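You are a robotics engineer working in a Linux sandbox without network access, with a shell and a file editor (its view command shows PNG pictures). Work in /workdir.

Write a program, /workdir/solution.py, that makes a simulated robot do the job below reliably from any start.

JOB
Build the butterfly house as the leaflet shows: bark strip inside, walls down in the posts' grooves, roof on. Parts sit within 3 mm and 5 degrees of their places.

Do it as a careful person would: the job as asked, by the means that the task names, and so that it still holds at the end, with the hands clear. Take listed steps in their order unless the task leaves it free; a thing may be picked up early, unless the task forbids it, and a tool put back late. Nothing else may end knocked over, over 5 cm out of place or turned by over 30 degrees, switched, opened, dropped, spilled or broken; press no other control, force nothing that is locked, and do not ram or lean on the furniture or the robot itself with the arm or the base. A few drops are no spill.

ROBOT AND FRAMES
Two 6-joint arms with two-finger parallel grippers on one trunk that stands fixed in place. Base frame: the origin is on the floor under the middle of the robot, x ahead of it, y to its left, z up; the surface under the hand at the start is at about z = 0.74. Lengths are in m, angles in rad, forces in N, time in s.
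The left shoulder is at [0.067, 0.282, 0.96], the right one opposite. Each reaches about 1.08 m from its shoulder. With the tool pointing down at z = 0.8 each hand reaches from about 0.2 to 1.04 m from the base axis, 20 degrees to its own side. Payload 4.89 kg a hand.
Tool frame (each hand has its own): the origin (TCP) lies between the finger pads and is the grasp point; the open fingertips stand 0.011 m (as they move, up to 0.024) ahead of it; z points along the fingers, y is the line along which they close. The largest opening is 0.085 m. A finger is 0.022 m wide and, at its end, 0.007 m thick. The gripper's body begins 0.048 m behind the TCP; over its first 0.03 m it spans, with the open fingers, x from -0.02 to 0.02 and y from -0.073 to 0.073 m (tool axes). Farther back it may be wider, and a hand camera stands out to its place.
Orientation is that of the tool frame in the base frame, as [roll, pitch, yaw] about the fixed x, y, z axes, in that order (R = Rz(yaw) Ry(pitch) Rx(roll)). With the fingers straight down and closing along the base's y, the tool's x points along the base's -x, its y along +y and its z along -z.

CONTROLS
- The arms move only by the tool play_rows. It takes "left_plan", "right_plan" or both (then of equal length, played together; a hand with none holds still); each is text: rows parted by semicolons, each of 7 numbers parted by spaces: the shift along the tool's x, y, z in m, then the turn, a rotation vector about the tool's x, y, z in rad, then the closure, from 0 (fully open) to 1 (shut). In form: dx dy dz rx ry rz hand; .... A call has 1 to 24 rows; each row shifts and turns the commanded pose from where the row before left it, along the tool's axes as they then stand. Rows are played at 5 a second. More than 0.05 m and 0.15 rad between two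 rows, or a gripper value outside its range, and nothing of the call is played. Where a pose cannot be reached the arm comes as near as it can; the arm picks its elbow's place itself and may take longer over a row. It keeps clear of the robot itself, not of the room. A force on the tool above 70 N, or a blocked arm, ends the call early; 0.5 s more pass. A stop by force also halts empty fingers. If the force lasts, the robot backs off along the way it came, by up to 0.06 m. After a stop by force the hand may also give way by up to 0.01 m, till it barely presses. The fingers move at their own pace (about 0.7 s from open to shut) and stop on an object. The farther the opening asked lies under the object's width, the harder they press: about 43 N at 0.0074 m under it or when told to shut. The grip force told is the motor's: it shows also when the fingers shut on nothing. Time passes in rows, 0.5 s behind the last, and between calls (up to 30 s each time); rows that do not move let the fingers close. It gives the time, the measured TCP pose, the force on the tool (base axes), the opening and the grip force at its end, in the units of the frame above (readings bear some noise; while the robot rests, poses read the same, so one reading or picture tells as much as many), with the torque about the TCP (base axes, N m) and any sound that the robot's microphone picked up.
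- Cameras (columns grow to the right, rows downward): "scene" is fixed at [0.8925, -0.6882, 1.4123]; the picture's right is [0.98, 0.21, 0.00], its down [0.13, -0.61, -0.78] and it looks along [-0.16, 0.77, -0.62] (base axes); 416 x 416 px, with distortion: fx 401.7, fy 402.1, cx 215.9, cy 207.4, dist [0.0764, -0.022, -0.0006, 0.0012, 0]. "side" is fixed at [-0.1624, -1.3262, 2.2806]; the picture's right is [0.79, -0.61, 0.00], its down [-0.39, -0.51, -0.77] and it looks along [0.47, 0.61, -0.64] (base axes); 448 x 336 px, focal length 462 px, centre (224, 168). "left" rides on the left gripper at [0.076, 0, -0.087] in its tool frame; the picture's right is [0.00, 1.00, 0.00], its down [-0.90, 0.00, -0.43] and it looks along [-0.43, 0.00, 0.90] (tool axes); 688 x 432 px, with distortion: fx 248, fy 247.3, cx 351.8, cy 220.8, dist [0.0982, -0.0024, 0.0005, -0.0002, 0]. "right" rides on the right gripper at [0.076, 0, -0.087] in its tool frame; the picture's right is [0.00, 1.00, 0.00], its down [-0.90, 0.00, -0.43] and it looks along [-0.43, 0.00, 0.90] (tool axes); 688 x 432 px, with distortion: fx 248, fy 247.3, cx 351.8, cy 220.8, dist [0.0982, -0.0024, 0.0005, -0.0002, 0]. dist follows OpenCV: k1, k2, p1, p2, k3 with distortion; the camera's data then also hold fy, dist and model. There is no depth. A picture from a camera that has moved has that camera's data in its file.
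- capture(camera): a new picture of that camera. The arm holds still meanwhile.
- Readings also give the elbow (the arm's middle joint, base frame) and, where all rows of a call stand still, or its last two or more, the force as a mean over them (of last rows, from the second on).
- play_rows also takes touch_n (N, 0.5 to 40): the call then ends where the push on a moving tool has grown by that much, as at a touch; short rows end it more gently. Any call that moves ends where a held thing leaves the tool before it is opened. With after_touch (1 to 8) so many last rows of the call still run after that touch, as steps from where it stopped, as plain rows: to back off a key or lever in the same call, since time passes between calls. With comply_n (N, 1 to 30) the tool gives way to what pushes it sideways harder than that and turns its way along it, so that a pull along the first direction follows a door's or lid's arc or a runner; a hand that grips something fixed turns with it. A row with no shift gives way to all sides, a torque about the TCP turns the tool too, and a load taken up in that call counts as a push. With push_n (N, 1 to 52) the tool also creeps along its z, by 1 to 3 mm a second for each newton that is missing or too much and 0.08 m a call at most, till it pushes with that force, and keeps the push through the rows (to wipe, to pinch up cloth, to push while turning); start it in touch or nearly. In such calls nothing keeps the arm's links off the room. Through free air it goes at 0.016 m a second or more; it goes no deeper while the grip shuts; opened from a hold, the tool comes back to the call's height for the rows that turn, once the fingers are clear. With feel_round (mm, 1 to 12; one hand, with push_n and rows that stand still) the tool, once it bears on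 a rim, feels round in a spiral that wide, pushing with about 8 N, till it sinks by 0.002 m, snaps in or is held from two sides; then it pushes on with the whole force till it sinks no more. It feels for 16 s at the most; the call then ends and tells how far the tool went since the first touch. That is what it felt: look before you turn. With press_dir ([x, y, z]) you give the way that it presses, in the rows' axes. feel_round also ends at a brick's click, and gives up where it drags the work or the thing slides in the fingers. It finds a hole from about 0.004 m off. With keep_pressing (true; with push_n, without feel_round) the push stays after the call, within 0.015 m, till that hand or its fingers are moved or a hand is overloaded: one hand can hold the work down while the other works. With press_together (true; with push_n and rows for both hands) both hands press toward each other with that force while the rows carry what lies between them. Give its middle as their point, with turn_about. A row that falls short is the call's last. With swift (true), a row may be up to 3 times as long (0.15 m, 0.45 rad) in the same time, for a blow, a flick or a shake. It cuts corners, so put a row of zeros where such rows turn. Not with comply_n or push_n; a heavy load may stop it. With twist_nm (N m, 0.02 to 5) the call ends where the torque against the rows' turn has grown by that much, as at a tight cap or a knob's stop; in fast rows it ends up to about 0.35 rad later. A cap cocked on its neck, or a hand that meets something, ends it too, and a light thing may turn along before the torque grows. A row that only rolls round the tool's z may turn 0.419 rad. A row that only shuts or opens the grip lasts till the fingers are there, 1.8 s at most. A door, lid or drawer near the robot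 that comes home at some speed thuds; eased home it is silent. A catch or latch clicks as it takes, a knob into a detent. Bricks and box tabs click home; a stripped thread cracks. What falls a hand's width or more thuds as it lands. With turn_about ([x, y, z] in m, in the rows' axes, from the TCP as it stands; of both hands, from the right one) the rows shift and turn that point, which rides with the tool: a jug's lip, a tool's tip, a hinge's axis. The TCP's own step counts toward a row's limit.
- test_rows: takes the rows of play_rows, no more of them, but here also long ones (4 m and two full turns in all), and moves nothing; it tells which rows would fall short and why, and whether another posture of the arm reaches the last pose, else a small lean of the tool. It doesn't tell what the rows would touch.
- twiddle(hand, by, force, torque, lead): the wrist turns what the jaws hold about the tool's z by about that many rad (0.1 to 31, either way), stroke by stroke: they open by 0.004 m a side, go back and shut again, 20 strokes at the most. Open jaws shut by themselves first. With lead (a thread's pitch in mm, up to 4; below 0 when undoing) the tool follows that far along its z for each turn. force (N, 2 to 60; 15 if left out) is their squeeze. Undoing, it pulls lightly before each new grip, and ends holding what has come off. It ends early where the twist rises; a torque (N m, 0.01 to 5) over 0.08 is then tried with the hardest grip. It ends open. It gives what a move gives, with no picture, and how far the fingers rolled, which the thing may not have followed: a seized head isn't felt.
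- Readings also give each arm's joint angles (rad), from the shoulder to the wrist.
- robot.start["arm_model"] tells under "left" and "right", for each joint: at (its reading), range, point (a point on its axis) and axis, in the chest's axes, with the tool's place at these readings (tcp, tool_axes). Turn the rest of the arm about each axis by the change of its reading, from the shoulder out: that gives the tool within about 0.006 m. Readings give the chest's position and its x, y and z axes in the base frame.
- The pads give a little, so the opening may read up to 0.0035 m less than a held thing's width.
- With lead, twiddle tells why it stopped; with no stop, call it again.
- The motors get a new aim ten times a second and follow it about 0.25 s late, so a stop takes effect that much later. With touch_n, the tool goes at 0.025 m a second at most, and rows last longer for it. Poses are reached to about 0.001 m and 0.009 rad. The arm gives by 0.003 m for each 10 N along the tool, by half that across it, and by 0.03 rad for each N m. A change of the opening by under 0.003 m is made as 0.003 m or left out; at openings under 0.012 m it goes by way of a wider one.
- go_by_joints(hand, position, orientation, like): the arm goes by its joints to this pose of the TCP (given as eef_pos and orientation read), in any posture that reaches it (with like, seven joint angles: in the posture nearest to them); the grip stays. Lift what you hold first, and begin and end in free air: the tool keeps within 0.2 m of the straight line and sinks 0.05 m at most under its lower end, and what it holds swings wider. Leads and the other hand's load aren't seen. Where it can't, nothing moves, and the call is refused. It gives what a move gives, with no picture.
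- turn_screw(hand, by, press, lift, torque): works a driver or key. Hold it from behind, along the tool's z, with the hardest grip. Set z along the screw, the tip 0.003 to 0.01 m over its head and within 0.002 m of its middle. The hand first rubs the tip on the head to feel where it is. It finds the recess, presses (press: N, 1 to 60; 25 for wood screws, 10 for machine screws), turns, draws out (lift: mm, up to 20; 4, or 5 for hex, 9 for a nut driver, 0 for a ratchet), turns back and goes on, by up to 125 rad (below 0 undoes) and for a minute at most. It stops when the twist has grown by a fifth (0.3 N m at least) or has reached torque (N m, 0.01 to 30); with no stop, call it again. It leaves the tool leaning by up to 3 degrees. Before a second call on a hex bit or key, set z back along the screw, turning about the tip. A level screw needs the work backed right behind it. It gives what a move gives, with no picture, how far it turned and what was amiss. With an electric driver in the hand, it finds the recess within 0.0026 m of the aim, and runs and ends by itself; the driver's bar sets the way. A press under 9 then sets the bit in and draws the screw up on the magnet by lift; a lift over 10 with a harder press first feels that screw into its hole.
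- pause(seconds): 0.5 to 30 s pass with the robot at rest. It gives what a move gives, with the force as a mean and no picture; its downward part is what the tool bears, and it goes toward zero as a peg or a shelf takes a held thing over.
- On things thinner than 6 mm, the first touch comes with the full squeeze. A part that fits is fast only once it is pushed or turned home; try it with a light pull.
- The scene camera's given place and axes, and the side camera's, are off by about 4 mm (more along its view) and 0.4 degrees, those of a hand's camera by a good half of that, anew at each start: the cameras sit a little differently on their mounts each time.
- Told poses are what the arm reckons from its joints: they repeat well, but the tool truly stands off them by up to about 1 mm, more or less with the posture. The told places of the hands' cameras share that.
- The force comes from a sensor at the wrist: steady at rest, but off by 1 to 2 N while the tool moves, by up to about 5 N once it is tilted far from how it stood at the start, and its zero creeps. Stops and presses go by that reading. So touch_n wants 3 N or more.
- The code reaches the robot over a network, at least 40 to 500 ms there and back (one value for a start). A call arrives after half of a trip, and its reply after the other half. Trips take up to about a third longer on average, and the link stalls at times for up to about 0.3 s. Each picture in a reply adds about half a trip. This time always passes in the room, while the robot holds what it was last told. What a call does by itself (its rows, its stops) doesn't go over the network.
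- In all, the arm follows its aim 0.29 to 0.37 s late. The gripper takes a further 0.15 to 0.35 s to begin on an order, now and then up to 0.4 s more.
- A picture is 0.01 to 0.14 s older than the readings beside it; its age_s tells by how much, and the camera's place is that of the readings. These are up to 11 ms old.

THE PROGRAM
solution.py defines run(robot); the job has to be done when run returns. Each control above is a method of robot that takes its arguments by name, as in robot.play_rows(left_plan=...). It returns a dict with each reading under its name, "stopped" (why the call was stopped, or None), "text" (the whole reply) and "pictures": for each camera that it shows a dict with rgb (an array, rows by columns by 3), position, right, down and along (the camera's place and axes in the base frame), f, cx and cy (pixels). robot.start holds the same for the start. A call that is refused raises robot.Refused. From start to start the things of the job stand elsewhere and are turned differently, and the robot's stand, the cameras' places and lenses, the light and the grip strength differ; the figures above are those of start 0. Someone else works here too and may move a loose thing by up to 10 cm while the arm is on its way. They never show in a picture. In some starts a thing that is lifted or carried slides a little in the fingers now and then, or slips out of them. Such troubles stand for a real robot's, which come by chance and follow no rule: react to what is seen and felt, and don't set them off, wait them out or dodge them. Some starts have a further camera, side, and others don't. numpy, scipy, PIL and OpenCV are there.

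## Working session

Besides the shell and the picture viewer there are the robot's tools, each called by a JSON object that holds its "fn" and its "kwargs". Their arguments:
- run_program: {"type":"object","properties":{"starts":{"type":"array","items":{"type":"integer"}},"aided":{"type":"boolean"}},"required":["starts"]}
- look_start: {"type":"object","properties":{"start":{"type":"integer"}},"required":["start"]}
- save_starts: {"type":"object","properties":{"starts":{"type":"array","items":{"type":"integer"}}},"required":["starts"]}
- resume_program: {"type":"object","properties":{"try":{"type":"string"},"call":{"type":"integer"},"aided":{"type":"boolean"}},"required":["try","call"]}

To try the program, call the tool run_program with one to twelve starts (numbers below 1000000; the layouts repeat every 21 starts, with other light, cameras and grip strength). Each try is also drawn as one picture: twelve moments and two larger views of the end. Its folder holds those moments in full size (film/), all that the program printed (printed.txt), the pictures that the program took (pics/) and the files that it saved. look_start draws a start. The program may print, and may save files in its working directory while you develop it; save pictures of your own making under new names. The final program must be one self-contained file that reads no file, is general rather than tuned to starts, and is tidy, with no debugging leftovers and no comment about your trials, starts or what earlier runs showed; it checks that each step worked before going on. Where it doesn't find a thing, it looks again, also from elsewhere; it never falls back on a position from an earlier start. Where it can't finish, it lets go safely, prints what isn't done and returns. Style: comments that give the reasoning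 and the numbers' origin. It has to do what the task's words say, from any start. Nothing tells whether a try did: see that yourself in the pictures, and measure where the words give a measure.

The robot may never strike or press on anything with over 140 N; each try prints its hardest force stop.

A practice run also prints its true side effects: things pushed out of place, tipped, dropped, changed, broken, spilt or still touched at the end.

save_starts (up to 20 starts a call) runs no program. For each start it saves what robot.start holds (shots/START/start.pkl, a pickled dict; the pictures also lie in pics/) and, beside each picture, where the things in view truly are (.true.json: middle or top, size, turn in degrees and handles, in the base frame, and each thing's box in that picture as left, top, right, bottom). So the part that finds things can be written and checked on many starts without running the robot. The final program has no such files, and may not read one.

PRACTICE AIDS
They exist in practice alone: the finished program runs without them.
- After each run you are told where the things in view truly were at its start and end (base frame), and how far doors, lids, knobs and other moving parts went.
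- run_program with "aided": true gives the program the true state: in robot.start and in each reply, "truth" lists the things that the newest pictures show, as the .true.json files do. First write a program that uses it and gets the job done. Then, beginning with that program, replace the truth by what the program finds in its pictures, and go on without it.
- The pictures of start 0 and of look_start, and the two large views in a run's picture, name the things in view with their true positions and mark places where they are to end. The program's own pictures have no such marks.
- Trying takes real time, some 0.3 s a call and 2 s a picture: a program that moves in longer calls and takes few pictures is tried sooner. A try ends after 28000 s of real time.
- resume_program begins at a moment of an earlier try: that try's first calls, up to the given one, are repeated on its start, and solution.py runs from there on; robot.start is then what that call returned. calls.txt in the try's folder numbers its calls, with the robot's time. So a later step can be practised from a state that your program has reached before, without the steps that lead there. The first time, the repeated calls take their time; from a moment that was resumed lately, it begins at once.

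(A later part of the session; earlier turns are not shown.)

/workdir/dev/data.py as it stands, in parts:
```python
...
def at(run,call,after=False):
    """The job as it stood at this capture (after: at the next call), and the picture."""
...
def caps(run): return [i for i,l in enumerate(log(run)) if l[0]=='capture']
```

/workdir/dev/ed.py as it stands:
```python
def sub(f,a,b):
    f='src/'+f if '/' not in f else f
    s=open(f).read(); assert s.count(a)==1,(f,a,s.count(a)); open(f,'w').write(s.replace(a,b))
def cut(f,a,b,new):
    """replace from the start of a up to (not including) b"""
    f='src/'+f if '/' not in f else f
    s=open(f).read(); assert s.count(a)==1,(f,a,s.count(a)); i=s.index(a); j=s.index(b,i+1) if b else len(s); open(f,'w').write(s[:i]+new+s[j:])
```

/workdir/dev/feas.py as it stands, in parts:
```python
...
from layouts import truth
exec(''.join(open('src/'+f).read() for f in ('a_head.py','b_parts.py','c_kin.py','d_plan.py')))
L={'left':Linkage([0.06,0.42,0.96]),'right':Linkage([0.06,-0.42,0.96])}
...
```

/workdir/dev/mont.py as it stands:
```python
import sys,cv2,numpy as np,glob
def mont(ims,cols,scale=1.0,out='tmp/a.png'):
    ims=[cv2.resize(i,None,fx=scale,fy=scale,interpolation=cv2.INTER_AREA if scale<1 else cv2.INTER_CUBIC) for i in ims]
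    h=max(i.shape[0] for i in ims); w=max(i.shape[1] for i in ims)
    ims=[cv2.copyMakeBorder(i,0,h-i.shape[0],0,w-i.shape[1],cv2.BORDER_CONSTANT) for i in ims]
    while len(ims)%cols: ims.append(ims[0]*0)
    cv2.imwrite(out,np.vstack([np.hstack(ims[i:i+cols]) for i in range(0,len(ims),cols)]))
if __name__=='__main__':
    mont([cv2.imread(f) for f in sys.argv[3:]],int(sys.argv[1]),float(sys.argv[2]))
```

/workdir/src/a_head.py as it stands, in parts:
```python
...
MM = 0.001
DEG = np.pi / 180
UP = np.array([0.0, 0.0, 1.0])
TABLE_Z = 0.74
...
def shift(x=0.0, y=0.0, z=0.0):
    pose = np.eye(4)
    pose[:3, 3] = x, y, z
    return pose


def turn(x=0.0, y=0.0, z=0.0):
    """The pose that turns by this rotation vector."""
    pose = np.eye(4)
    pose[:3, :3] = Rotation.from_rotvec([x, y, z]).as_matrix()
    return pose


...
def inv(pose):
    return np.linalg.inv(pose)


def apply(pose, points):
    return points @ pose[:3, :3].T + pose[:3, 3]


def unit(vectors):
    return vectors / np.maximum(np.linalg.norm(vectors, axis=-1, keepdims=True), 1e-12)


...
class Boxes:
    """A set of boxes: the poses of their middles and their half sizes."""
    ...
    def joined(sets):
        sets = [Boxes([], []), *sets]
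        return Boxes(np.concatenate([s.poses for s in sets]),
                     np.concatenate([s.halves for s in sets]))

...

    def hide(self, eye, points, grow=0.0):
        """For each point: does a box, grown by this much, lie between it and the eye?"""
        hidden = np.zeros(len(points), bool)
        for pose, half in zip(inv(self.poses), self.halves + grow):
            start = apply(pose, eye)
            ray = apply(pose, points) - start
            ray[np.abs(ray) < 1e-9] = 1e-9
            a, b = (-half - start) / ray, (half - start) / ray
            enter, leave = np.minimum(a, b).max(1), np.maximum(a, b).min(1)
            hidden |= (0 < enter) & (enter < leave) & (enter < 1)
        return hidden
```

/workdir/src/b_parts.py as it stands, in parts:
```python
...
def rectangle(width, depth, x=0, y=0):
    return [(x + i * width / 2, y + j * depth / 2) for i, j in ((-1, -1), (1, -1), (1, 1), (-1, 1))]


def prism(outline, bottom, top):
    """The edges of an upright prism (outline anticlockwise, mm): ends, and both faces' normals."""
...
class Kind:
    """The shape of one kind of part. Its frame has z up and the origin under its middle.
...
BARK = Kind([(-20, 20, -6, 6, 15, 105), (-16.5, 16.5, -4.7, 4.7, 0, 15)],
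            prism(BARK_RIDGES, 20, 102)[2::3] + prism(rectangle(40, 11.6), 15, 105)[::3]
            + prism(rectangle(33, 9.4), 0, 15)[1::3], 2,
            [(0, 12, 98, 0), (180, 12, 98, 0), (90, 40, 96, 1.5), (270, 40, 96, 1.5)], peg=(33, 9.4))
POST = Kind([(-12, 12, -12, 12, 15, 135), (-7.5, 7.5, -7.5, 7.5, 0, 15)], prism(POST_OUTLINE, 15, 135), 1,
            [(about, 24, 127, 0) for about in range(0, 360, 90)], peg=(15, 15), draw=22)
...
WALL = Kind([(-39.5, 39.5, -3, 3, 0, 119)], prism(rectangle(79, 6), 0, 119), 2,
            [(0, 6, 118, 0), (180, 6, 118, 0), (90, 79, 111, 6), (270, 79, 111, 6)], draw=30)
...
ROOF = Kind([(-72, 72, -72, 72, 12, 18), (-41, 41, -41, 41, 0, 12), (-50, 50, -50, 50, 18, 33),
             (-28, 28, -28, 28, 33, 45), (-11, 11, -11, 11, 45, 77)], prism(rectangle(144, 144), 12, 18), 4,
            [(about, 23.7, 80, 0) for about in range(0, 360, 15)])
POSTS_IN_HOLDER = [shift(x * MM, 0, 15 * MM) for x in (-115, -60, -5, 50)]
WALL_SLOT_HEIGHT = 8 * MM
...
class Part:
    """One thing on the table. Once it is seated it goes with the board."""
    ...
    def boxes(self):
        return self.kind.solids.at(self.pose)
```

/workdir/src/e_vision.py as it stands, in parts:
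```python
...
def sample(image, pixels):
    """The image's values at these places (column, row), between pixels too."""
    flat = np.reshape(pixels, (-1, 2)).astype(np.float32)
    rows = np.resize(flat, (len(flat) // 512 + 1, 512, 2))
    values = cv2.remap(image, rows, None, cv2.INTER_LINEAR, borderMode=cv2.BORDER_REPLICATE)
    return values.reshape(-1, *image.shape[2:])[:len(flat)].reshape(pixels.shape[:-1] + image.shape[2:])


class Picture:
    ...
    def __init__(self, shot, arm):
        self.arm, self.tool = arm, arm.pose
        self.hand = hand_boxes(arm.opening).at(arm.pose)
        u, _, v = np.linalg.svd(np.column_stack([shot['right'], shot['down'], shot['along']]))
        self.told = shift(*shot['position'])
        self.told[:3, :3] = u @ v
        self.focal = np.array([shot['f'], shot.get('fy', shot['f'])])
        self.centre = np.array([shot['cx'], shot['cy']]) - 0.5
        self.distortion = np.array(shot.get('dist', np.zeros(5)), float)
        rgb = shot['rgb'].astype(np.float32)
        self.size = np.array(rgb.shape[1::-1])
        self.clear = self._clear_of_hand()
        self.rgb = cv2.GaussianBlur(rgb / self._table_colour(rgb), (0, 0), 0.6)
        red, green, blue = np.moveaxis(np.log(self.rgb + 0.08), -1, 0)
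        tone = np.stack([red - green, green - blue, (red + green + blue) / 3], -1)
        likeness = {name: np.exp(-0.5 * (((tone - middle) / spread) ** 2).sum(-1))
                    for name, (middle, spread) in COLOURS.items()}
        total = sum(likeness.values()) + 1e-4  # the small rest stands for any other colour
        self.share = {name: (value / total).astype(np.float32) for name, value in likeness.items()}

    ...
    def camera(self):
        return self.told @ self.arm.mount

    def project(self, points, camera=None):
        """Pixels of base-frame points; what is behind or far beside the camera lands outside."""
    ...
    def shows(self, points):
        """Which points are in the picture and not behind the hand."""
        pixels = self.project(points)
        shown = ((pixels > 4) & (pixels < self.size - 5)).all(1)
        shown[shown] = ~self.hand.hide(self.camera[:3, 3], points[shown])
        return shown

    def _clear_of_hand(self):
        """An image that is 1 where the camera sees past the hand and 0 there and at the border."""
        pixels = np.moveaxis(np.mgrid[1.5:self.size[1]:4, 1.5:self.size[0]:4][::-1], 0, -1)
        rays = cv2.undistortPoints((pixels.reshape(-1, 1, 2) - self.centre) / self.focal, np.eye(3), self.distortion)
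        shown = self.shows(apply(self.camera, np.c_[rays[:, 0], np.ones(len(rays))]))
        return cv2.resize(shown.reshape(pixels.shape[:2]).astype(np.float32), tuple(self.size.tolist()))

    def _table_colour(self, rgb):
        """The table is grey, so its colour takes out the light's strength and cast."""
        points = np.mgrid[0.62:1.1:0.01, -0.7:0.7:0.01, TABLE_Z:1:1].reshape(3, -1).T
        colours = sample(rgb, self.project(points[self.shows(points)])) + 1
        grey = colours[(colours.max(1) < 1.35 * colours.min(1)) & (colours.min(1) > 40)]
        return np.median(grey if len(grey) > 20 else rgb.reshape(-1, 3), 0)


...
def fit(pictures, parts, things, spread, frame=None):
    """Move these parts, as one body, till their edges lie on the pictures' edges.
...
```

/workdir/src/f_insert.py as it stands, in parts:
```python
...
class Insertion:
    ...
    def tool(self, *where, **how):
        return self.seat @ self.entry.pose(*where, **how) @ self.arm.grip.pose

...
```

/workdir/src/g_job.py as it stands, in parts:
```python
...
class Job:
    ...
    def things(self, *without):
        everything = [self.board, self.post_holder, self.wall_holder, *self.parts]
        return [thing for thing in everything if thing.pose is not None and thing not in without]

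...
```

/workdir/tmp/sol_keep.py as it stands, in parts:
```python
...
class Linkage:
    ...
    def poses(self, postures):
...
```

View /workdir/tmp/a.png

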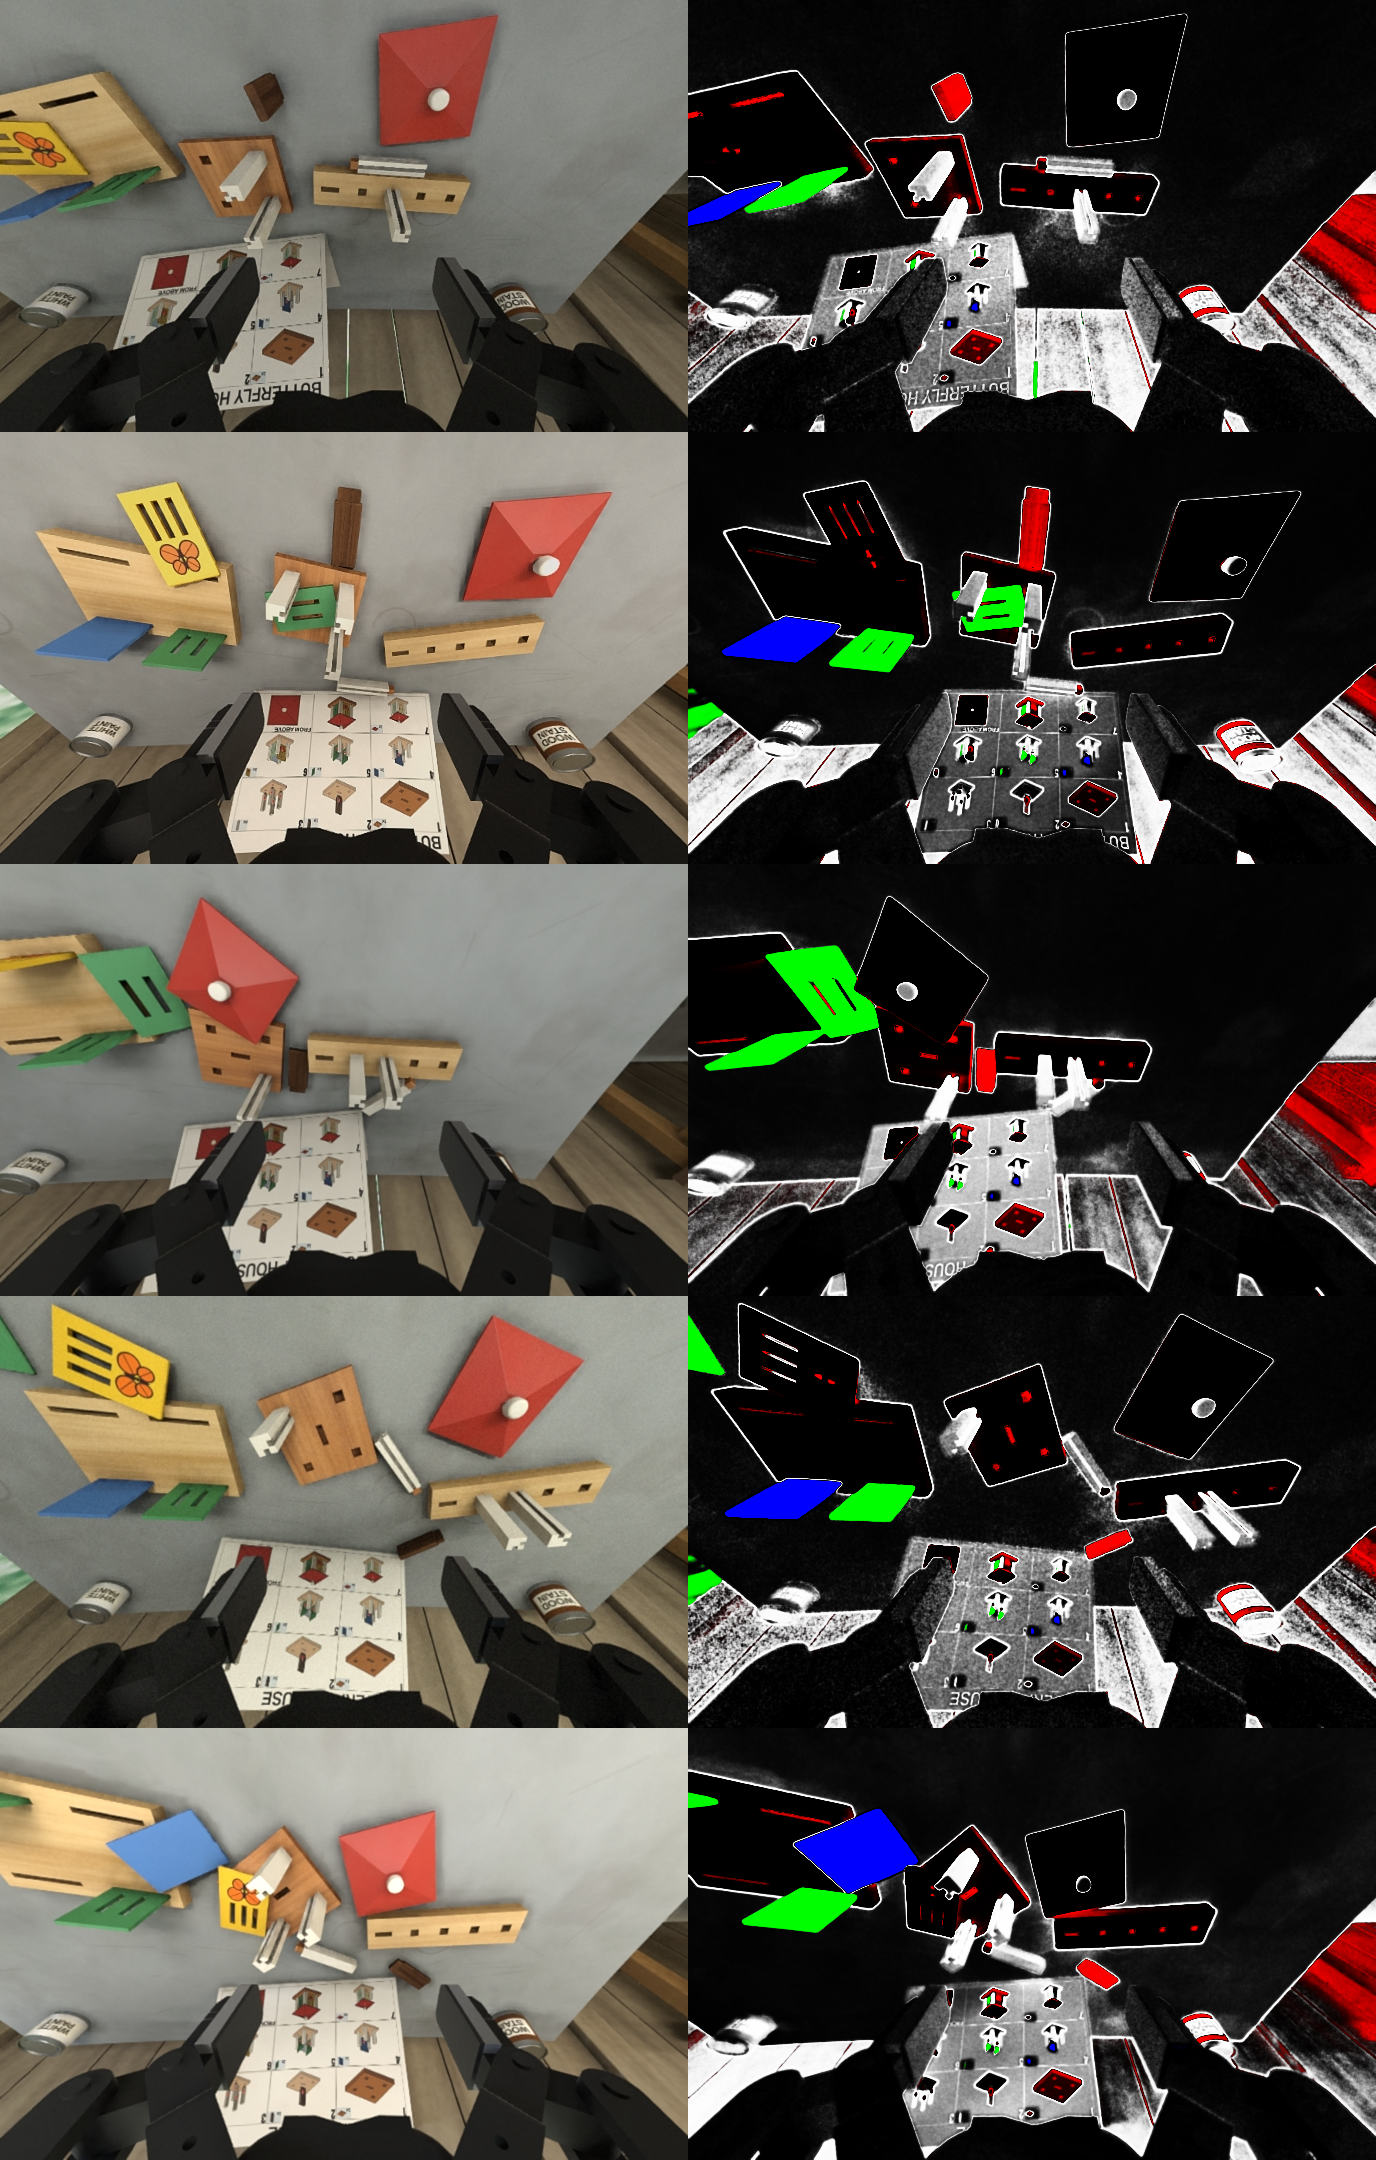

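```bash
cd /workdir; cp -r src tmp/src_v1; cat > tmp/e.py <<'E'
exec(open('dev/ed.py').read())
cut('a_head.py','    def hide(self',None,'''    def reach(self, eye, points, grow=0.0):
        """For each point: what share of the way from the eye to it is free of the grown boxes."""
        free = np.full(len(points), np.inf)
        for pose, half in zip(inv(self.poses), self.halves + grow):
            start = apply(pose, eye)
            free = np.minimum(free, first_hit(start, apply(pose, points) - start, half))
        return free

    def hide(self, eye, points, grow=0.0):
        return self.reach(eye, points, grow) < 1


def first_hit(start, ray, half):
    """After how many of its lengths a ray enters the box of these half sizes; inf if never."""
    ray = np.where(np.abs(ray) < 1e-9, 1e-9, ray)
    a, b = np.moveaxis((-half - start) / ray, -1, 0), np.moveaxis((half - start) / ray, -1, 0)
    enter, leave = np.maximum.reduce(np.minimum(a, b)), np.minimum.reduce(np.maximum(a, b))
    return np.where((0 < enter) & (enter < leave), enter, np.inf)
''')
sub('e_vision.py','''        self.clear = self._clear_of_hand()
''','''        # Lines of sight, one for every 4 x 4 pixels, as points 1 m ahead of the camera.
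        pixels = np.moveaxis(np.mgrid[1.5:self.size[1]:4, 1.5:self.size[0]:4][::-1], 0, -1)
        rays = cv2.undistortPoints((pixels.reshape(-1, 1, 2) - self.centre) / self.focal, np.eye(3), self.distortion)
        self.rays = np.c_[rays[:, 0], np.ones(len(rays))]
        self.clear = self.image_of(self.shows(apply(self.camera, self.rays)))
''')
cut('e_vision.py','    def _clear_of_hand','    def _table_colour','''    def image_of(self, values):
        """A full-size image from one value for each line of sight."""
        coarse = values.reshape(-1, (self.size[0] + 2) // 4).astype(np.float32)
        return cv2.resize(coarse, tuple(self.size.tolist()), interpolation=cv2.INTER_NEAREST)

''')
sub('b_parts.py','POSTS_IN_HOLDER =','''LEAFLET = Kind([(-210, 210, 0, 8, 0, 300)], prism(rectangle(420, 8, 0, 4), 0, 300), 1)
LEAFLET_REST = shift(z=5 * MM) @ turn(x=-30 * DEG)
POSTS_IN_HOLDER =''')
E
python tmp/e.py; cat > src/e_vision2.py <<'E'


class Colouring:
    """Scores poses of a part: its colour should fill its outline and stop just outside.

    What known things hide says nothing, nor does their own colour if it is the same.
    """

    def __init__(self, pictures, part, things):
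        self.pictures, self.half = pictures, part.kind.solids.halves[0]
        random = np.random.default_rng(0)
        self.inside = random.uniform(-1, 1, (40, 3)) * self.half
        far = unit(random.normal(size=(60, 3)))
        far /= np.abs(far).max(1, keepdims=True)
        self.outside = far * (self.half + random.uniform(3 * MM, 10 * MM, (60, 1)))
        others = [thing for thing in things if thing is not part]
        blockers = Boxes.joined([thing.boxes() for thing in others])
        alike = Boxes.joined([thing.boxes() for thing in others if thing.colour == part.colour])
        self.layers = []
        for picture in pictures:
            eye, ends = picture.camera[:3, 3], apply(picture.camera, picture.rays)
            depth = np.minimum(blockers.reach(eye, ends), 9)
            telling = picture.clear * picture.image_of(alike.reach(eye, ends, 2 * MM) > depth)
            own = np.minimum(picture.share[part.colour] * (2 if part.colour == 'white' else 1), 1)
            self.layers.append(np.dstack([own, telling, picture.image_of(depth)]))

    def votes(self, points):
        """For each picture: whether it tells about each point, and the share of the colour there."""
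        for picture, layers in zip(self.pictures, self.layers):
            own, telling, depth = np.moveaxis(sample(layers, picture.project(points)), -1, 0)
            yield telling * ((points - picture.camera[:3, 3]) @ picture.camera[:3, 2] < depth + 5 * MM), own

    def likely(self, points):
        tells, own = np.swapaxes(list(self.votes(points)), 0, 1)
        return (tells * own).sum(0) / (tells.sum(0) + 1)

    def score(self, middles, axes):
        """Of poses of the part's body, given by their middles and axes."""
        points = middles[:, None] + np.r_[self.inside, self.outside] @ axes.swapaxes(1, 2)
        n = len(self.inside)
        total, told = 0, 0
        for picture, (tells, own) in zip(self.pictures, self.votes(points)):
            eye = (picture.camera[:3, 3] - middles)[:, None] @ axes
            ring = tells[:, n:] * np.isinf(first_hit(eye, self.outside - eye, self.half))
            spill = (ring * own[:, n:]).sum(1) / (ring.sum(1) + 1)
            total += (tells[:, :n] * (own[:, :n] - spill[:, None])).mean(1)
            told += tells[:, :n].mean(1)
        sunk = TABLE_Z - (middles[:, 2] - np.abs(axes[:, 2]) @ self.half)
        return total / (told + 0.15 * len(self.pictures)) - np.maximum(sunk, 0) / 0.05


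def locate(pictures, part, things, rest=None, near=None, count=3):
    """The likeliest poses of a part by its colour, best first: [(score, pose)].

    rest is the part's pose on the table up to a shift and a turn about the upright; without it
    the part may lie in any way. Random poses around points of its colour are bred and culled.
    """
    colouring, random = Colouring(pictures, part, things), np.random.default_rng(0)
    body = part.kind.solids.poses[0]
    low, high = ((0.5, -0.75), (1.25, 0.75)) if near is None else (near[:2] - 0.08, near[:2] + 0.08)
    heights = [4, 12, 22, 33, 45, 60, 80, 100, 125, 145] if rest is None else [(rest @ body)[2, 3] / MM]
    grid = np.stack(np.meshgrid(*map(np.arange, low, high, [7 * MM] * 2), TABLE_Z + np.array(heights) * MM), -1)
    grid = grid.reshape(-1, 3)
    weights = colouring.likely(grid) ** 4 + 1e-12
    middles = grid[random.choice(len(grid), 2400, p=weights / weights.sum())]
    if rest is None:
        # Most things come to rest on one of their faces.
        faces = Rotation.create_group('O').as_matrix()[random.integers(24, size=1600)]
        axes = np.r_[faces, Rotation.random(800, random).as_matrix()]
    else:
        axes = np.tile(rest[:3, :3], (len(middles), 1, 1))
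    axes = Rotation.from_rotvec(random.uniform(0, 2 * np.pi, (len(axes), 1)) * UP).as_matrix() @ axes
    size = np.linalg.norm(colouring.half)
    for scatter in size * np.array([0.25, 0.16, 0.1, 0.06, 0.04, 0.025, 0.015, 0]):
        scores = colouring.score(middles, axes)
        # Keep the best of poses that differ, so that one good guess doesn't crowd out the rest.
        spans = np.c_[middles, ((axes * colouring.half) @ axes.swapaxes(1, 2)).reshape(-1, 9)]
        kept, left = [], scores.copy()
        for _ in range(24):
            kept.append(left.argmax())
            left[np.linalg.norm(spans - spans[kept[-1]], axis=1) < (1.5 * scatter or 0.3 * size)] = -np.inf
        if not scatter:
            break
        parents = np.repeat(kept, 30)
        steps = random.normal(size=(len(parents), 2, 3)) * scatter
        steps[::30] = 0
        steps[:, 1] /= size
        level = (random.random(len(parents)) < 0.4) | (rest is not None)
        steps[level] *= [(1, 1, rest is None), (0, 0, 1)]
        middles, axes = middles[parents] + steps[:, 0], Rotation.from_rotvec(steps[:, 1]).as_matrix() @ axes[parents]
    found = []
    for i in kept[:count]:
        pose = shift(*middles[i])
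        pose[:3, :3] = axes[i]
        found.append((scores[i], pose @ inv(body)))
    return found
E
cat > dev/fallen.py <<'E'
exec(open('dev/data.py').read())
import time
NAMES={'bark':'bark strip','post':'grooved post','roof':'red roof','blue':'blue wall panel','yell':'yellow wall panel','gree':'green wall panel'}
def scene(r):
    notes=open('runs/'+r+'/notes.txt').read(); c=int(notes.split('\ntour@')[1].split(';')[0])
    C=[i for i in caps(r) if i>c]; job,_=at(r,C[0]); P=[at(r,i)[1] for i in C]
    for p in P: p.arm=job.arms[p.arm.side=='right']
    T={(t['name'],tuple(t['centre'])):t for p in P for t in p.rawtruth}.values()
    lost=[p for p in job.parts if p.pose is None]; out=[]
    for p in lost:
        ts=[t for t in T if t['name']==NAMES[p.name[:4]] and not any(q.pose is not None and q.colour==p.colour and np.linalg.norm(apply(q.pose,q.kind.solids.poses[0,:3,3])[:2]-t['centre'][:2])<0.01 for q in job.parts)]
        if ts:
            t=ts[0]; close=[q for q in P[10:] if np.linalg.norm(q.tool[:2,3]+0.2*q.tool[:2,2]-t['centre'][:2])<0.01]
            out.append((p,t,close))
    return job,P[:10],out,T
def centre(part,pose): return apply(pose,np.array([0,0,{POST:67.5,BARK:52.5,WALL:59.5,ROOF:38.5}[part.kind]*MM]))
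DROPS=[r[5:] for r in sorted(glob.glob('runs/022_*'))]
E
cat > tmp/t.py <<'E'
exec(open('dev/fallen.py').read())
for r in DROPS[int(sys.argv[1])::2]:
    job,P,out,T=scene(r)
    leaf=Part('leaflet',LEAFLET,'white'); t0=time.time()
    F=locate(P,leaf,job.things(),LEAFLET_REST); leaf.pose=F[0][1]; s=fit(P,[leaf],job.things(),(15*MM,15*MM,0,0,0,4*DEG))
    tl=[t for t in T if t['name']=='leaflet']
    print(r,'leaf %.2f %.2f'%(F[0][0],s),tl and ((apply(leaf.pose@inv(LEAFLET_REST),np.array([0,0.0965,0]))[:2]-tl[0]['centre'][:2])*1000).round(),'%.1fs'%(time.time()-t0))
    for p,t,close in out:
        t0=time.time(); F=locate(P,p,job.things()+[leaf])
        print('  ',p.name[:6],t['tilt'],len(close),' | '.join('%.2f %s'%(s,((centre(p,q)-t['centre'])*1000).round()) for s,q in F),'%.1fs'%(time.time()-t0))
E
export OMP_NUM_THREADS=1 OPENBLAS_NUM_THREADS=1; python tmp/t.py 0 > tmp/o0 2>&1 & python tmp/t.py 1 > tmp/o1 2>&1; wait; cat tmp/o0 tmp/o1
```

```text
022_start0 leaf 0.34 0.07 [-34.  56.] 2.1s
   bark s 90 3 0.66 [ 5. 12.  4.] | 0.66 [ 5. 12.  4.] | 0.66 [ 5. 12.  4.] 1.8s
   post 1 0 0 0.59 [-1.  2. 21.] | 0.58 [-3.  1. 22.] | 0.58 [-3.  1. 22.] 1.9s
   blue w 0 0 0.72 [-1. -1.  3.] | 0.71 [-0. -1.  7.] | 0.71 [-0. -1.  7.] 1.7s
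   green  108 3 0.74 [ 1.  0. -0.] | 0.72 [ 2.  0. -1.] | 0.72 [ 2.  0. -1.] 1.8s
022_start11 leaf 0.40 0.56 [2. 1.] 2.0s
   bark s 90 3 0.58 [3. 2. 3.] | 0.49 [-2. -4. 13.] | 0.57 [2. 1. 3.] 1.7s
   post 2 102 3 0.60 [ 3. -1.  9.] | 0.56 [8. 3. 1.] | 0.59 [ 4. -2.  9.] 2.2s
   blue w 90 3 0.60 [-4.  7.  6.] | 0.60 [-5.  6.  8.] | 0.60 [-5.  6.  8.] 1.9s
   green  90 3 0.77 [-0.  3.  2.] | 0.75 [-2.  4.  2.] | 0.75 [-2.  4.  2.] 1.8s
   roof 4 0 0.79 [  3.   1. -44.] | 0.79 [  3.   1. -44.] | 0.79 [  3.   1. -44.] 1.8s
022_start13 leaf 0.40 0.32 [ 4. 80.] 2.1s
   bark s 90 3 0.64 [-4.  1.  9.] | 0.64 [-3.  1.  8.] | 0.64 [-3.  1.  8.] 2.0s
   post 2 90 3 0.47 [ 255. -341.   21.] | 0.47 [ 256. -341.   21.] | 0.47 [ 256. -341.   21.] 1.9s
   blue w 90 3 0.78 [-0.  1.  1.] | 0.77 [-1.  1.  2.] | 0.77 [-1.  1.  2.] 1.8s
   yellow 90 3 0.73 [1. 2. 1.] | 0.73 [2. 1. 0.] | 0.73 [2. 1. 0.] 1.8s
   roof 0 0 0.69 [  1.  -2. -41.] | 0.68 [  2.   0. -42.] | 0.68 [  2.   0. -42.] 1.8s
022_start16 leaf 0.43 0.36 [] 1.9s
022_start2 leaf 0.49 0.33 [-3. 57.] 2.2s
   bark s 90 3 0.63 [-3.  4.  5.] | 0.63 [-3.  4.  5.] | 0.63 [-3.  4.  5.] 1.9s
   post 3 90 3 0.48 [-18.  -7.   6.] | 0.48 [ 226. -243.   13.] | 0.46 [ 218. -244.    7.] 2.0s
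   blue w 70 3 0.69 [-1.  0.  5.] | 0.67 [-3.  2.  5.] | 0.67 [-3.  2.  5.] 1.9s
   yellow 107 3 0.74 [0. 1. 2.] | 0.71 [0. 1. 2.] | 0.71 [0. 1. 2.] 2.0s
022_start5 leaf 0.42 0.29 [-11. -76.] 2.2s
   bark s 90 3 0.69 [  4. -14.   2.] | 0.68 [  5. -13.   1.] | 0.68 [  5. -13.   1.] 2.2s
   post 2 90 3 0.52 [-13.  -9.   5.] | 0.52 [-13.  -9.   4.] | 0.52 [-13.  -9.   4.] 2.2s
   green  90 3 0.74 [ 1. -0.  4.] | 0.74 [ 0. -1.  3.] | 0.74 [ 0. -1.  3.] 1.9s
   yellow 96 3 0.72 [ 1. -1.  5.] | 0.69 [ 2. -0.  0.] | 0.69 [ 2. -0.  0.] 2.1s
022_start10 leaf 0.42 0.27 [-11.  70.] 2.1s
   bark s 0 0 0.73 [-0.  1. 12.] | 0.72 [ 0. -2.  7.] | 0.72 [ 0. -2.  7.] 1.9s
   post 4 90 3 0.70 [ 3. 16. 11.] | 0.70 [ 4. 16. 10.] | 0.70 [ 4. 16. 10.] 1.9s
   green  180 3 0.62 [-3.  3.  1.] | 0.62 [-3.  3.  1.] | 0.62 [-3.  3.  1.] 1.8s
   yellow 90 3 0.66 [0. 3. 5.] | 0.65 [-1.  3.  6.] | 0.65 [-1.  3.  6.] 1.8s
022_start12 leaf 0.37 0.32 [  6. -74.] 2.0s
   bark s 90 3 0.73 [10. 12.  3.] | 0.72 [7. 9. 3.] | 0.72 [7. 9. 3.] 1.8s
   post 4 90 3 0.46 [ 77. 143.   8.] | 0.45 [ 4. 19.  6.] | 0.44 [ 5. 20.  7.] 1.9s
   blue w 71 3 0.80 [ 0. -1.  0.] | 0.79 [ 1. -0.  0.] | 0.79 [ 1. -0.  0.] 1.7s
   yellow 90 3 0.71 [-0.  1.  1.] | 0.70 [ 0. -0.  1.] | 0.70 [ 0. -0.  1.] 1.8s
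   roof 0 0 0.76 [ -1.  -1. -42.] | 0.75 [  0.  -2. -42.] | 0.75 [  0.  -2. -42.] 1.7s
022_start14 leaf 0.29 0.14 [ -75. -617.] 2.1s
   bark s 90 3 0.54 [15. -1.  4.] | 0.52 [-15.   1.   1.] | 0.53 [14. -1.  4.] 1.9s
   post 4 90 3 0.46 [-16.   1.   2.] | 0.45 [  91. -592.   37.] | 0.45 [-12.   0.   1.] 2.0s
   green  90 3 0.75 [ 1. -0.  1.] | 0.74 [ 2. -1.  1.] | 0.74 [ 2. -1.  1.] 1.8s
   yellow 106 3 0.67 [ 1. -1.  1.] | 0.65 [-0. -2.  3.] | 0.65 [-0. -2.  3.] 1.9s
   roof 0 0 0.75 [  2.  -0. -45.] | 0.73 [  0.  -2. -39.] | 0.73 [  0.  -2. -39.] 1.8s
022_start19 leaf 0.46 0.36 [-3. 88.] 1.6s
   bark s 90 3 0.47 [427. 384.  30.] | 0.47 [426. 383.  30.] | 0.47 [426. 383.  30.] 1.6s
   post 4 90 3 0.72 [  3. -17.   9.] | 0.71 [  3. -18.  10.] | 0.71 [  3. -18.  10.] 2.3s
   blue w 103 3 0.75 [1. 1. 2.] | 0.75 [ 1. -0.  2.] | 0.75 [ 1. -0.  2.] 2.0s
   green  90 3 0.30 [ 559. -638.  821.] | 0.30 [ 575. -643.  819.] | 0.30 [ 550. -630.  837.] 1.7s
   roof 0 0 0.75 [ -0.  -0. -42.] | 0.74 [ -1.  -0. -41.] | 0.74 [ -1.  -0. -41.] 1.6s
022_start3 leaf 0.44 0.35 [19. 65.] 2.0s
   bark s 0 0 0.77 [ 1. -1. 12.] | 0.76 [ 1. -1. 13.] | 0.76 [ 1. -1. 13.] 2.0s
   post 3 90 3 0.50 [ -84. -324.    3.] | 0.50 [ -85. -321.    4.] | 0.50 [ -85. -321.    4.] 1.9s
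   blue w 2 0 0.68 [-1.  0.  3.] | 0.66 [-1.  1.  3.] | 0.66 [-1.  1.  3.] 1.7s
   yellow 90 3 0.65 [-1. -3.  4.] | 0.64 [-2. -1.  0.] | 0.64 [-2. -1.  0.] 1.8s
   roof 5 0 0.73 [-2. -1.  3.] | 0.73 [1. 1. 3.] | 0.73 [1. 1. 3.] 1.7s
022_start9 leaf 0.45 0.30 [  6. -74.] 1.8s
   bark s 0 0 0.72 [-2.  1.  8.] | 0.72 [-1.  2.  9.] | 0.72 [-1.  2.  9.] 1.6s
   post 4 90 3 0.65 [ -6. -16.   6.] | 0.64 [ -5. -18.   7.] | 0.64 [ -5. -18.   7.] 2.1s
   blue w 90 3 0.78 [-2.  2.  3.] | 0.78 [-2.  0.  3.] | 0.78 [-2.  0.  3.] 1.9s
   green  90 3 0.78 [1. 0. 2.] | 0.77 [ 0. -1.  2.] | 0.77 [ 0. -1.  2.] 1.8s
```

```bash
cd /workdir; cat > tmp/e.py <<'E'
exec(open('dev/ed.py').read())
sub('e_vision2.py','''            own = np.minimum(picture.share[part.colour] * (2 if part.colour == 'white' else 1), 1)
''','''            own = picture.share[part.colour]
            if part.colour == 'white':  # its tint is faint, and shadows near wood have it too
                own = np.minimum(2 * own, 1) * np.clip((picture.rgb.mean(-1) - B0) / B1, 0, 1)
''')
sub('e_vision2.py','''            left[np.linalg.norm(spans - spans[kept[-1]], axis=1) < (1.5 * scatter or 0.3 * size)] = -np.inf
''','''            distance = np.linalg.norm(spans - spans[kept[-1]], axis=1)
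            left -= (distance < (1.5 * scatter or 0.3 * size)) + 0.03 * (distance < 0.5 * size)
''')
sub('e_vision2.py','class Colouring:','B0,B1=0.6,0.45\nclass Colouring:')
E
python tmp/e.py
cat > tmp/t.py <<'E'
exec(open('dev/fallen.py').read())
for r in DROPS[int(sys.argv[1])::2]:
    job,P,out,T=scene(r)
    for B0,B1 in((0.6,0.45),(0.85,0.3)):
        leaf=Part('leaflet',LEAFLET,'white'); t0=time.time()
        F=locate(P,leaf,job.things(),LEAFLET_REST); leaf.pose=F[0][1]; s=fit(P,[leaf],job.things(),(15*MM,15*MM,0,0,0,4*DEG))
        tl=[t for t in T if t['name']=='leaflet']
        print(r,'leaf %.2f %.2f'%(F[0][0],s),tl and ((apply(leaf.pose@inv(LEAFLET_REST),np.array([0,0.0965,0]))[:2]-tl[0]['centre'][:2])*1000).round(),end='')
        for p,t,close in out:
            if p.kind is not POST: continue
            t0=time.time(); F=locate(P,p,job.things()+[leaf])
            print('  ',' | '.join('%.2f %s'%(s,((centre(p,q)-t['centre'])*1000).round()) for s,q in F),end='')
        print()
E
cat > dev/par.sh <<'E'
#!/bin/bash
export OMP_NUM_THREADS=1 OPENBLAS_NUM_THREADS=1; python $1 0 > tmp/o0 2>&1 & python $1 1 > tmp/o1 2>&1; wait; cat tmp/o0 tmp/o1
E
chmod +x dev/par.sh; dev/par.sh tmp/t.py
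```

```text
022_start0 leaf 0.34 0.35 [1. 0.]   0.40 [-2.  1. 25.] | 0.38 [265. 123. -17.] | 0.38 [284. 134. -36.]
022_start0 leaf 0.31 0.07 [-45.  66.]   0.34 [-2.  1.  8.] | 0.32 [ 306. -684.   64.] | 0.31 [ -5.   8. -22.]
022_start11 leaf 0.48 0.56 [2. 1.]   0.73 [ 4. -1. 14.] | 0.64 [ 37. -30.   1.] | 0.55 [ 4.  4. -6.]
022_start11 leaf 0.39 0.33 [-6. 69.]   0.63 [ 6. -2. 13.] | 0.54 [ 123. -441.   33.] | 0.51 [ 139. -455.   41.]
022_start13 leaf 0.44 0.56 [-0.  0.]   0.53 [ -1. -16.   5.] | 0.39 [ -8. -15.  27.] | 0.36 [  5. -48.   3.]
022_start13 leaf 0.47 0.56 [-0.  0.]   0.51 [-2.  1.  2.] | 0.40 [-6. -2. 31.] | 0.36 [ 395. -655.   39.]
022_start16 leaf 0.43 0.57 []
022_start16 leaf 0.44 0.57 []
022_start2 leaf 0.49 0.32 [-4. 72.]   0.52 [ 252. -296.   33.] | 0.48 [ 250. -289.   54.] | 0.48 [ 238. -283.   41.]
022_start2 leaf 0.47 0.32 [-3. 67.]   0.47 [ 226. -291.   64.] | 0.44 [-12. -10.   4.] | 0.44 [ 246. -290.   52.]
022_start5 leaf 0.43 0.29 [-11. -76.]   0.60 [-2. -0.  9.] | 0.45 [327. 394.  39.] | 0.43 [256. -29.  17.]
022_start5 leaf 0.45 0.29 [-11. -75.]   0.42 [270. -34.  55.] | 0.41 [232. -25.  18.] | 0.39 [268.  18.  19.]
022_start10 leaf 0.43 0.30 [-6. 40.]   0.64 [-1. -0.  3.] | 0.52 [-10.  -2.  27.] | 0.52 [-2. 21. 26.]
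022_start10 leaf 0.42 0.30 [-6. 40.]   0.54 [-1.  2. 14.] | 0.50 [ 258. -524.   38.] | 0.49 [ 269. -524.   47.]
022_start12 leaf 0.41 0.48 [1. 0.]   0.57 [-1.  2.  4.] | 0.42 [177. 446.  37.] | 0.40 [-13.  11.  19.]
022_start12 leaf 0.39 0.48 [1. 0.]   0.57 [1. 4. 7.] | 0.40 [-4. 26. 21.] | 0.38 [-16. -27.   7.]
022_start14 leaf 0.25 0.03 [-615.  261.]   0.41 [-10.  -0.   6.] | 0.36 [  19. -113.    7.] | 0.33 [   9. -143.   13.]
022_start14 leaf 0.22 0.25 [ -1. -57.]   0.37 [-299. -407.   22.] | 0.36 [-18. -15.   9.] | 0.30 [-14. -22.  10.]
022_start19 leaf 0.46 0.36 [-2. 72.]   0.75 [  4. -16.   9.] | 0.62 [ -1. -20.  26.] | 0.49 [  4. -45.  19.]
022_start19 leaf 0.43 0.37 [-2. 67.]   0.75 [  4. -16.  10.] | 0.64 [-4. -4. 30.] | 0.61 [-6. -3. 24.]
022_start3 leaf 0.44 0.35 [19. 65.]   0.63 [-2. -1.  7.] | 0.50 [ 162. -324.   50.] | 0.44 [ 175. -322.   46.]
022_start3 leaf 0.49 0.56 [-0. -1.]   0.65 [ -9. -14.  10.] | 0.45 [20. 49.  3.] | 0.45 [-5.  4. 28.]
022_start9 leaf 0.49 0.46 [-0.  1.]   0.65 [ -2. -12.   9.] | 0.64 [ -7. -17.  21.] | 0.53 [-5. 29. 13.]
022_start9 leaf 0.47 0.46 [-0.  1.]   0.67 [ -1. -14.  14.] | 0.62 [-27.  24.  57.] | 0.59 [-13. -12.  32.]
```

```bash
cd /workdir; cat > tmp/e.py <<'E'
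exec(open('dev/ed.py').read())
cut('e_vision2.py','''        random = np.random.default_rng(0)
        self.inside''','        others =','''        self.random = np.random.default_rng(0)
''')
cut('e_vision2.py','''            if part.colour == 'white':''','            self.layers.append','''            if part.colour == 'white':  # its tint is faint, and dim shadows near wood have it too
                light = picture.rgb.mean(-1)
                own = np.minimum(1, 2 * own * np.clip((light - 0.6) / 0.5, 0, 1)
                                 + picture.share['grey'] * np.clip((light - B0) / 0.2, 0, 1))
''')
sub('e_vision2.py','''        points = middles[:, None] + np.r_[self.inside, self.outside] @ axes.swapaxes(1, 2)
        n = len(self.inside)
''','''        n = 60
        inside, outside = self.random.uniform(-1, 1, (2, n, 3))
        outside *= self.half + self.random.uniform(0.04, 0.15, (n, 1)) * np.linalg.norm(self.half)
        outside /= np.abs(outside / (self.half + 1)).max(1, keepdims=True) * 0 + 1
''')
cut('e_vision2.py','        n = 60','        total, told','''        n = 60
        inside, outside = self.random.uniform(-1, 1, (2, n, 3))
        outside /= np.abs(outside).max(1, keepdims=True)
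        outside *= self.half + self.random.uniform(0.04, 0.15, (n, 1)) * np.linalg.norm(self.half)
        points = middles[:, None] + np.r_[inside * self.half, outside] @ axes.swapaxes(1, 2)
''')
sub('e_vision2.py','self.outside - eye','outside - eye')
E
python tmp/e.py; sed -i 's/for B0,B1 in((0.6,0.45),(0.85,0.3)):/for B0 in(1.15,9):/' tmp/t.py; dev/par.sh tmp/t.py
```

```text
022_start0 leaf 0.47 0.35 [1. 0.]   0.51 [-3.  0. 26.] | 0.46 [289. 145. -35.] | 0.44 [309. 160. -52.]
022_start0 leaf 0.38 0.35 [1. 0.]   0.54 [-1. -1. 22.] | 0.49 [268. 125. -23.] | 0.45 [263. 112. -25.]
022_start11 leaf 0.47 0.56 [2. 1.]   0.74 [ 12. -11.   3.] | 0.60 [11. -1. -3.] | 0.46 [ 30. -26.   2.]
022_start11 leaf 0.46 0.56 [2. 1.]   0.76 [ 15. -12.  -0.] | 0.63 [ 21. -18.   1.] | 0.52 [-16.  13.  26.]
022_start13 leaf 0.47 0.56 [-0.  0.]   0.66 [-2.  0. 10.] | 0.47 [ 373. -685.   17.] | 0.46 [377. 383.  36.]
022_start13 leaf 0.45 0.49 [-2.  0.]   0.49 [-4. -1. 13.] | 0.45 [ 365. -669.   26.] | 0.43 [398. 373.  32.]
022_start16 leaf 0.46 0.57 []
022_start16 leaf 0.47 0.57 []
022_start2 leaf 0.52 0.52 [ 0. -0.]   0.68 [-3.  1.  5.] | 0.48 [-3.  7. 21.] | 0.44 [-23. -12.  22.]
022_start2 leaf 0.51 0.52 [ 0. -0.]   0.44 [ 355. -695.   17.] | 0.42 [ 333. -665.   39.] | 0.42 [332. 386.  49.]
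022_start5 leaf 0.49 0.44 [ 0. -2.]   0.68 [-2. -1.  7.] | 0.47 [327. 385.  41.] | 0.45 [367. 413.  20.]
022_start5 leaf 0.45 0.44 [ 0. -2.]   0.64 [-12. -10.   6.] | 0.48 [317. 378.  47.] | 0.48 [369. 422.  11.]
022_start10 leaf 0.48 0.49 [0. 0.]   0.70 [ 1. 14.  5.] | 0.49 [-5. 29. 23.] | 0.49 [ 269. -114.   10.]
022_start10 leaf 0.41 0.49 [0. 0.]   0.68 [-0.  1.  6.] | 0.54 [-4. -3. 22.] | 0.50 [ 274. -118.    2.]
022_start12 leaf 0.44 0.09 [-75.  56.]   0.47 [204. 469.  16.] | 0.45 [101. 152.  30.] | 0.45 [185. 443.  40.]
022_start12 leaf 0.42 0.13 [-63.  89.]   0.44 [ 172. -602.   37.] | 0.44 [178. 452.  44.] | 0.43 [ 208. -612.   14.]
022_start14 leaf 0.46 0.22 [-5.  3.]   0.70 [-10. -15.   6.] | 0.53 [-20.   8.  21.] | 0.48 [ 1. 33.  3.]
022_start14 leaf 0.27 0.09 [-589.  183.]   0.49 [-12. -15.   2.] | 0.40 [  86. -607.   32.] | 0.37 [ 110. -604.   17.]
022_start19 leaf 0.49 0.60 [ 1. -0.]   0.76 [ 2. -2.  3.] | 0.61 [ -2. -28.  22.] | 0.56 [ -4. -12.  33.]
022_start19 leaf 0.48 0.60 [ 1. -0.]   0.77 [  2. -16.   5.] | 0.61 [-3.  1. 24.] | 0.54 [-5. 29. 16.]
022_start3 leaf 0.49 0.56 [-0. -1.]   0.70 [-3. -2.  7.] | 0.49 [-10.   0.  26.] | 0.48 [12. 27.  8.]
022_start3 leaf 0.49 0.56 [-0. -1.]   0.63 [ -7. -15.   8.] | 0.45 [ 1. 17. 21.] | 0.45 [13. 28.  4.]
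022_start9 leaf 0.54 0.46 [-0.  1.]   0.71 [-2. -0. 11.] | 0.59 [ -8. -23.  27.] | 0.57 [ -9. -12.  30.]
022_start9 leaf 0.53 0.46 [0. 1.]   0.70 [-1.  1.  8.] | 0.60 [-7.  3. 22.] | 0.58 [-8. 28. 18.]
```

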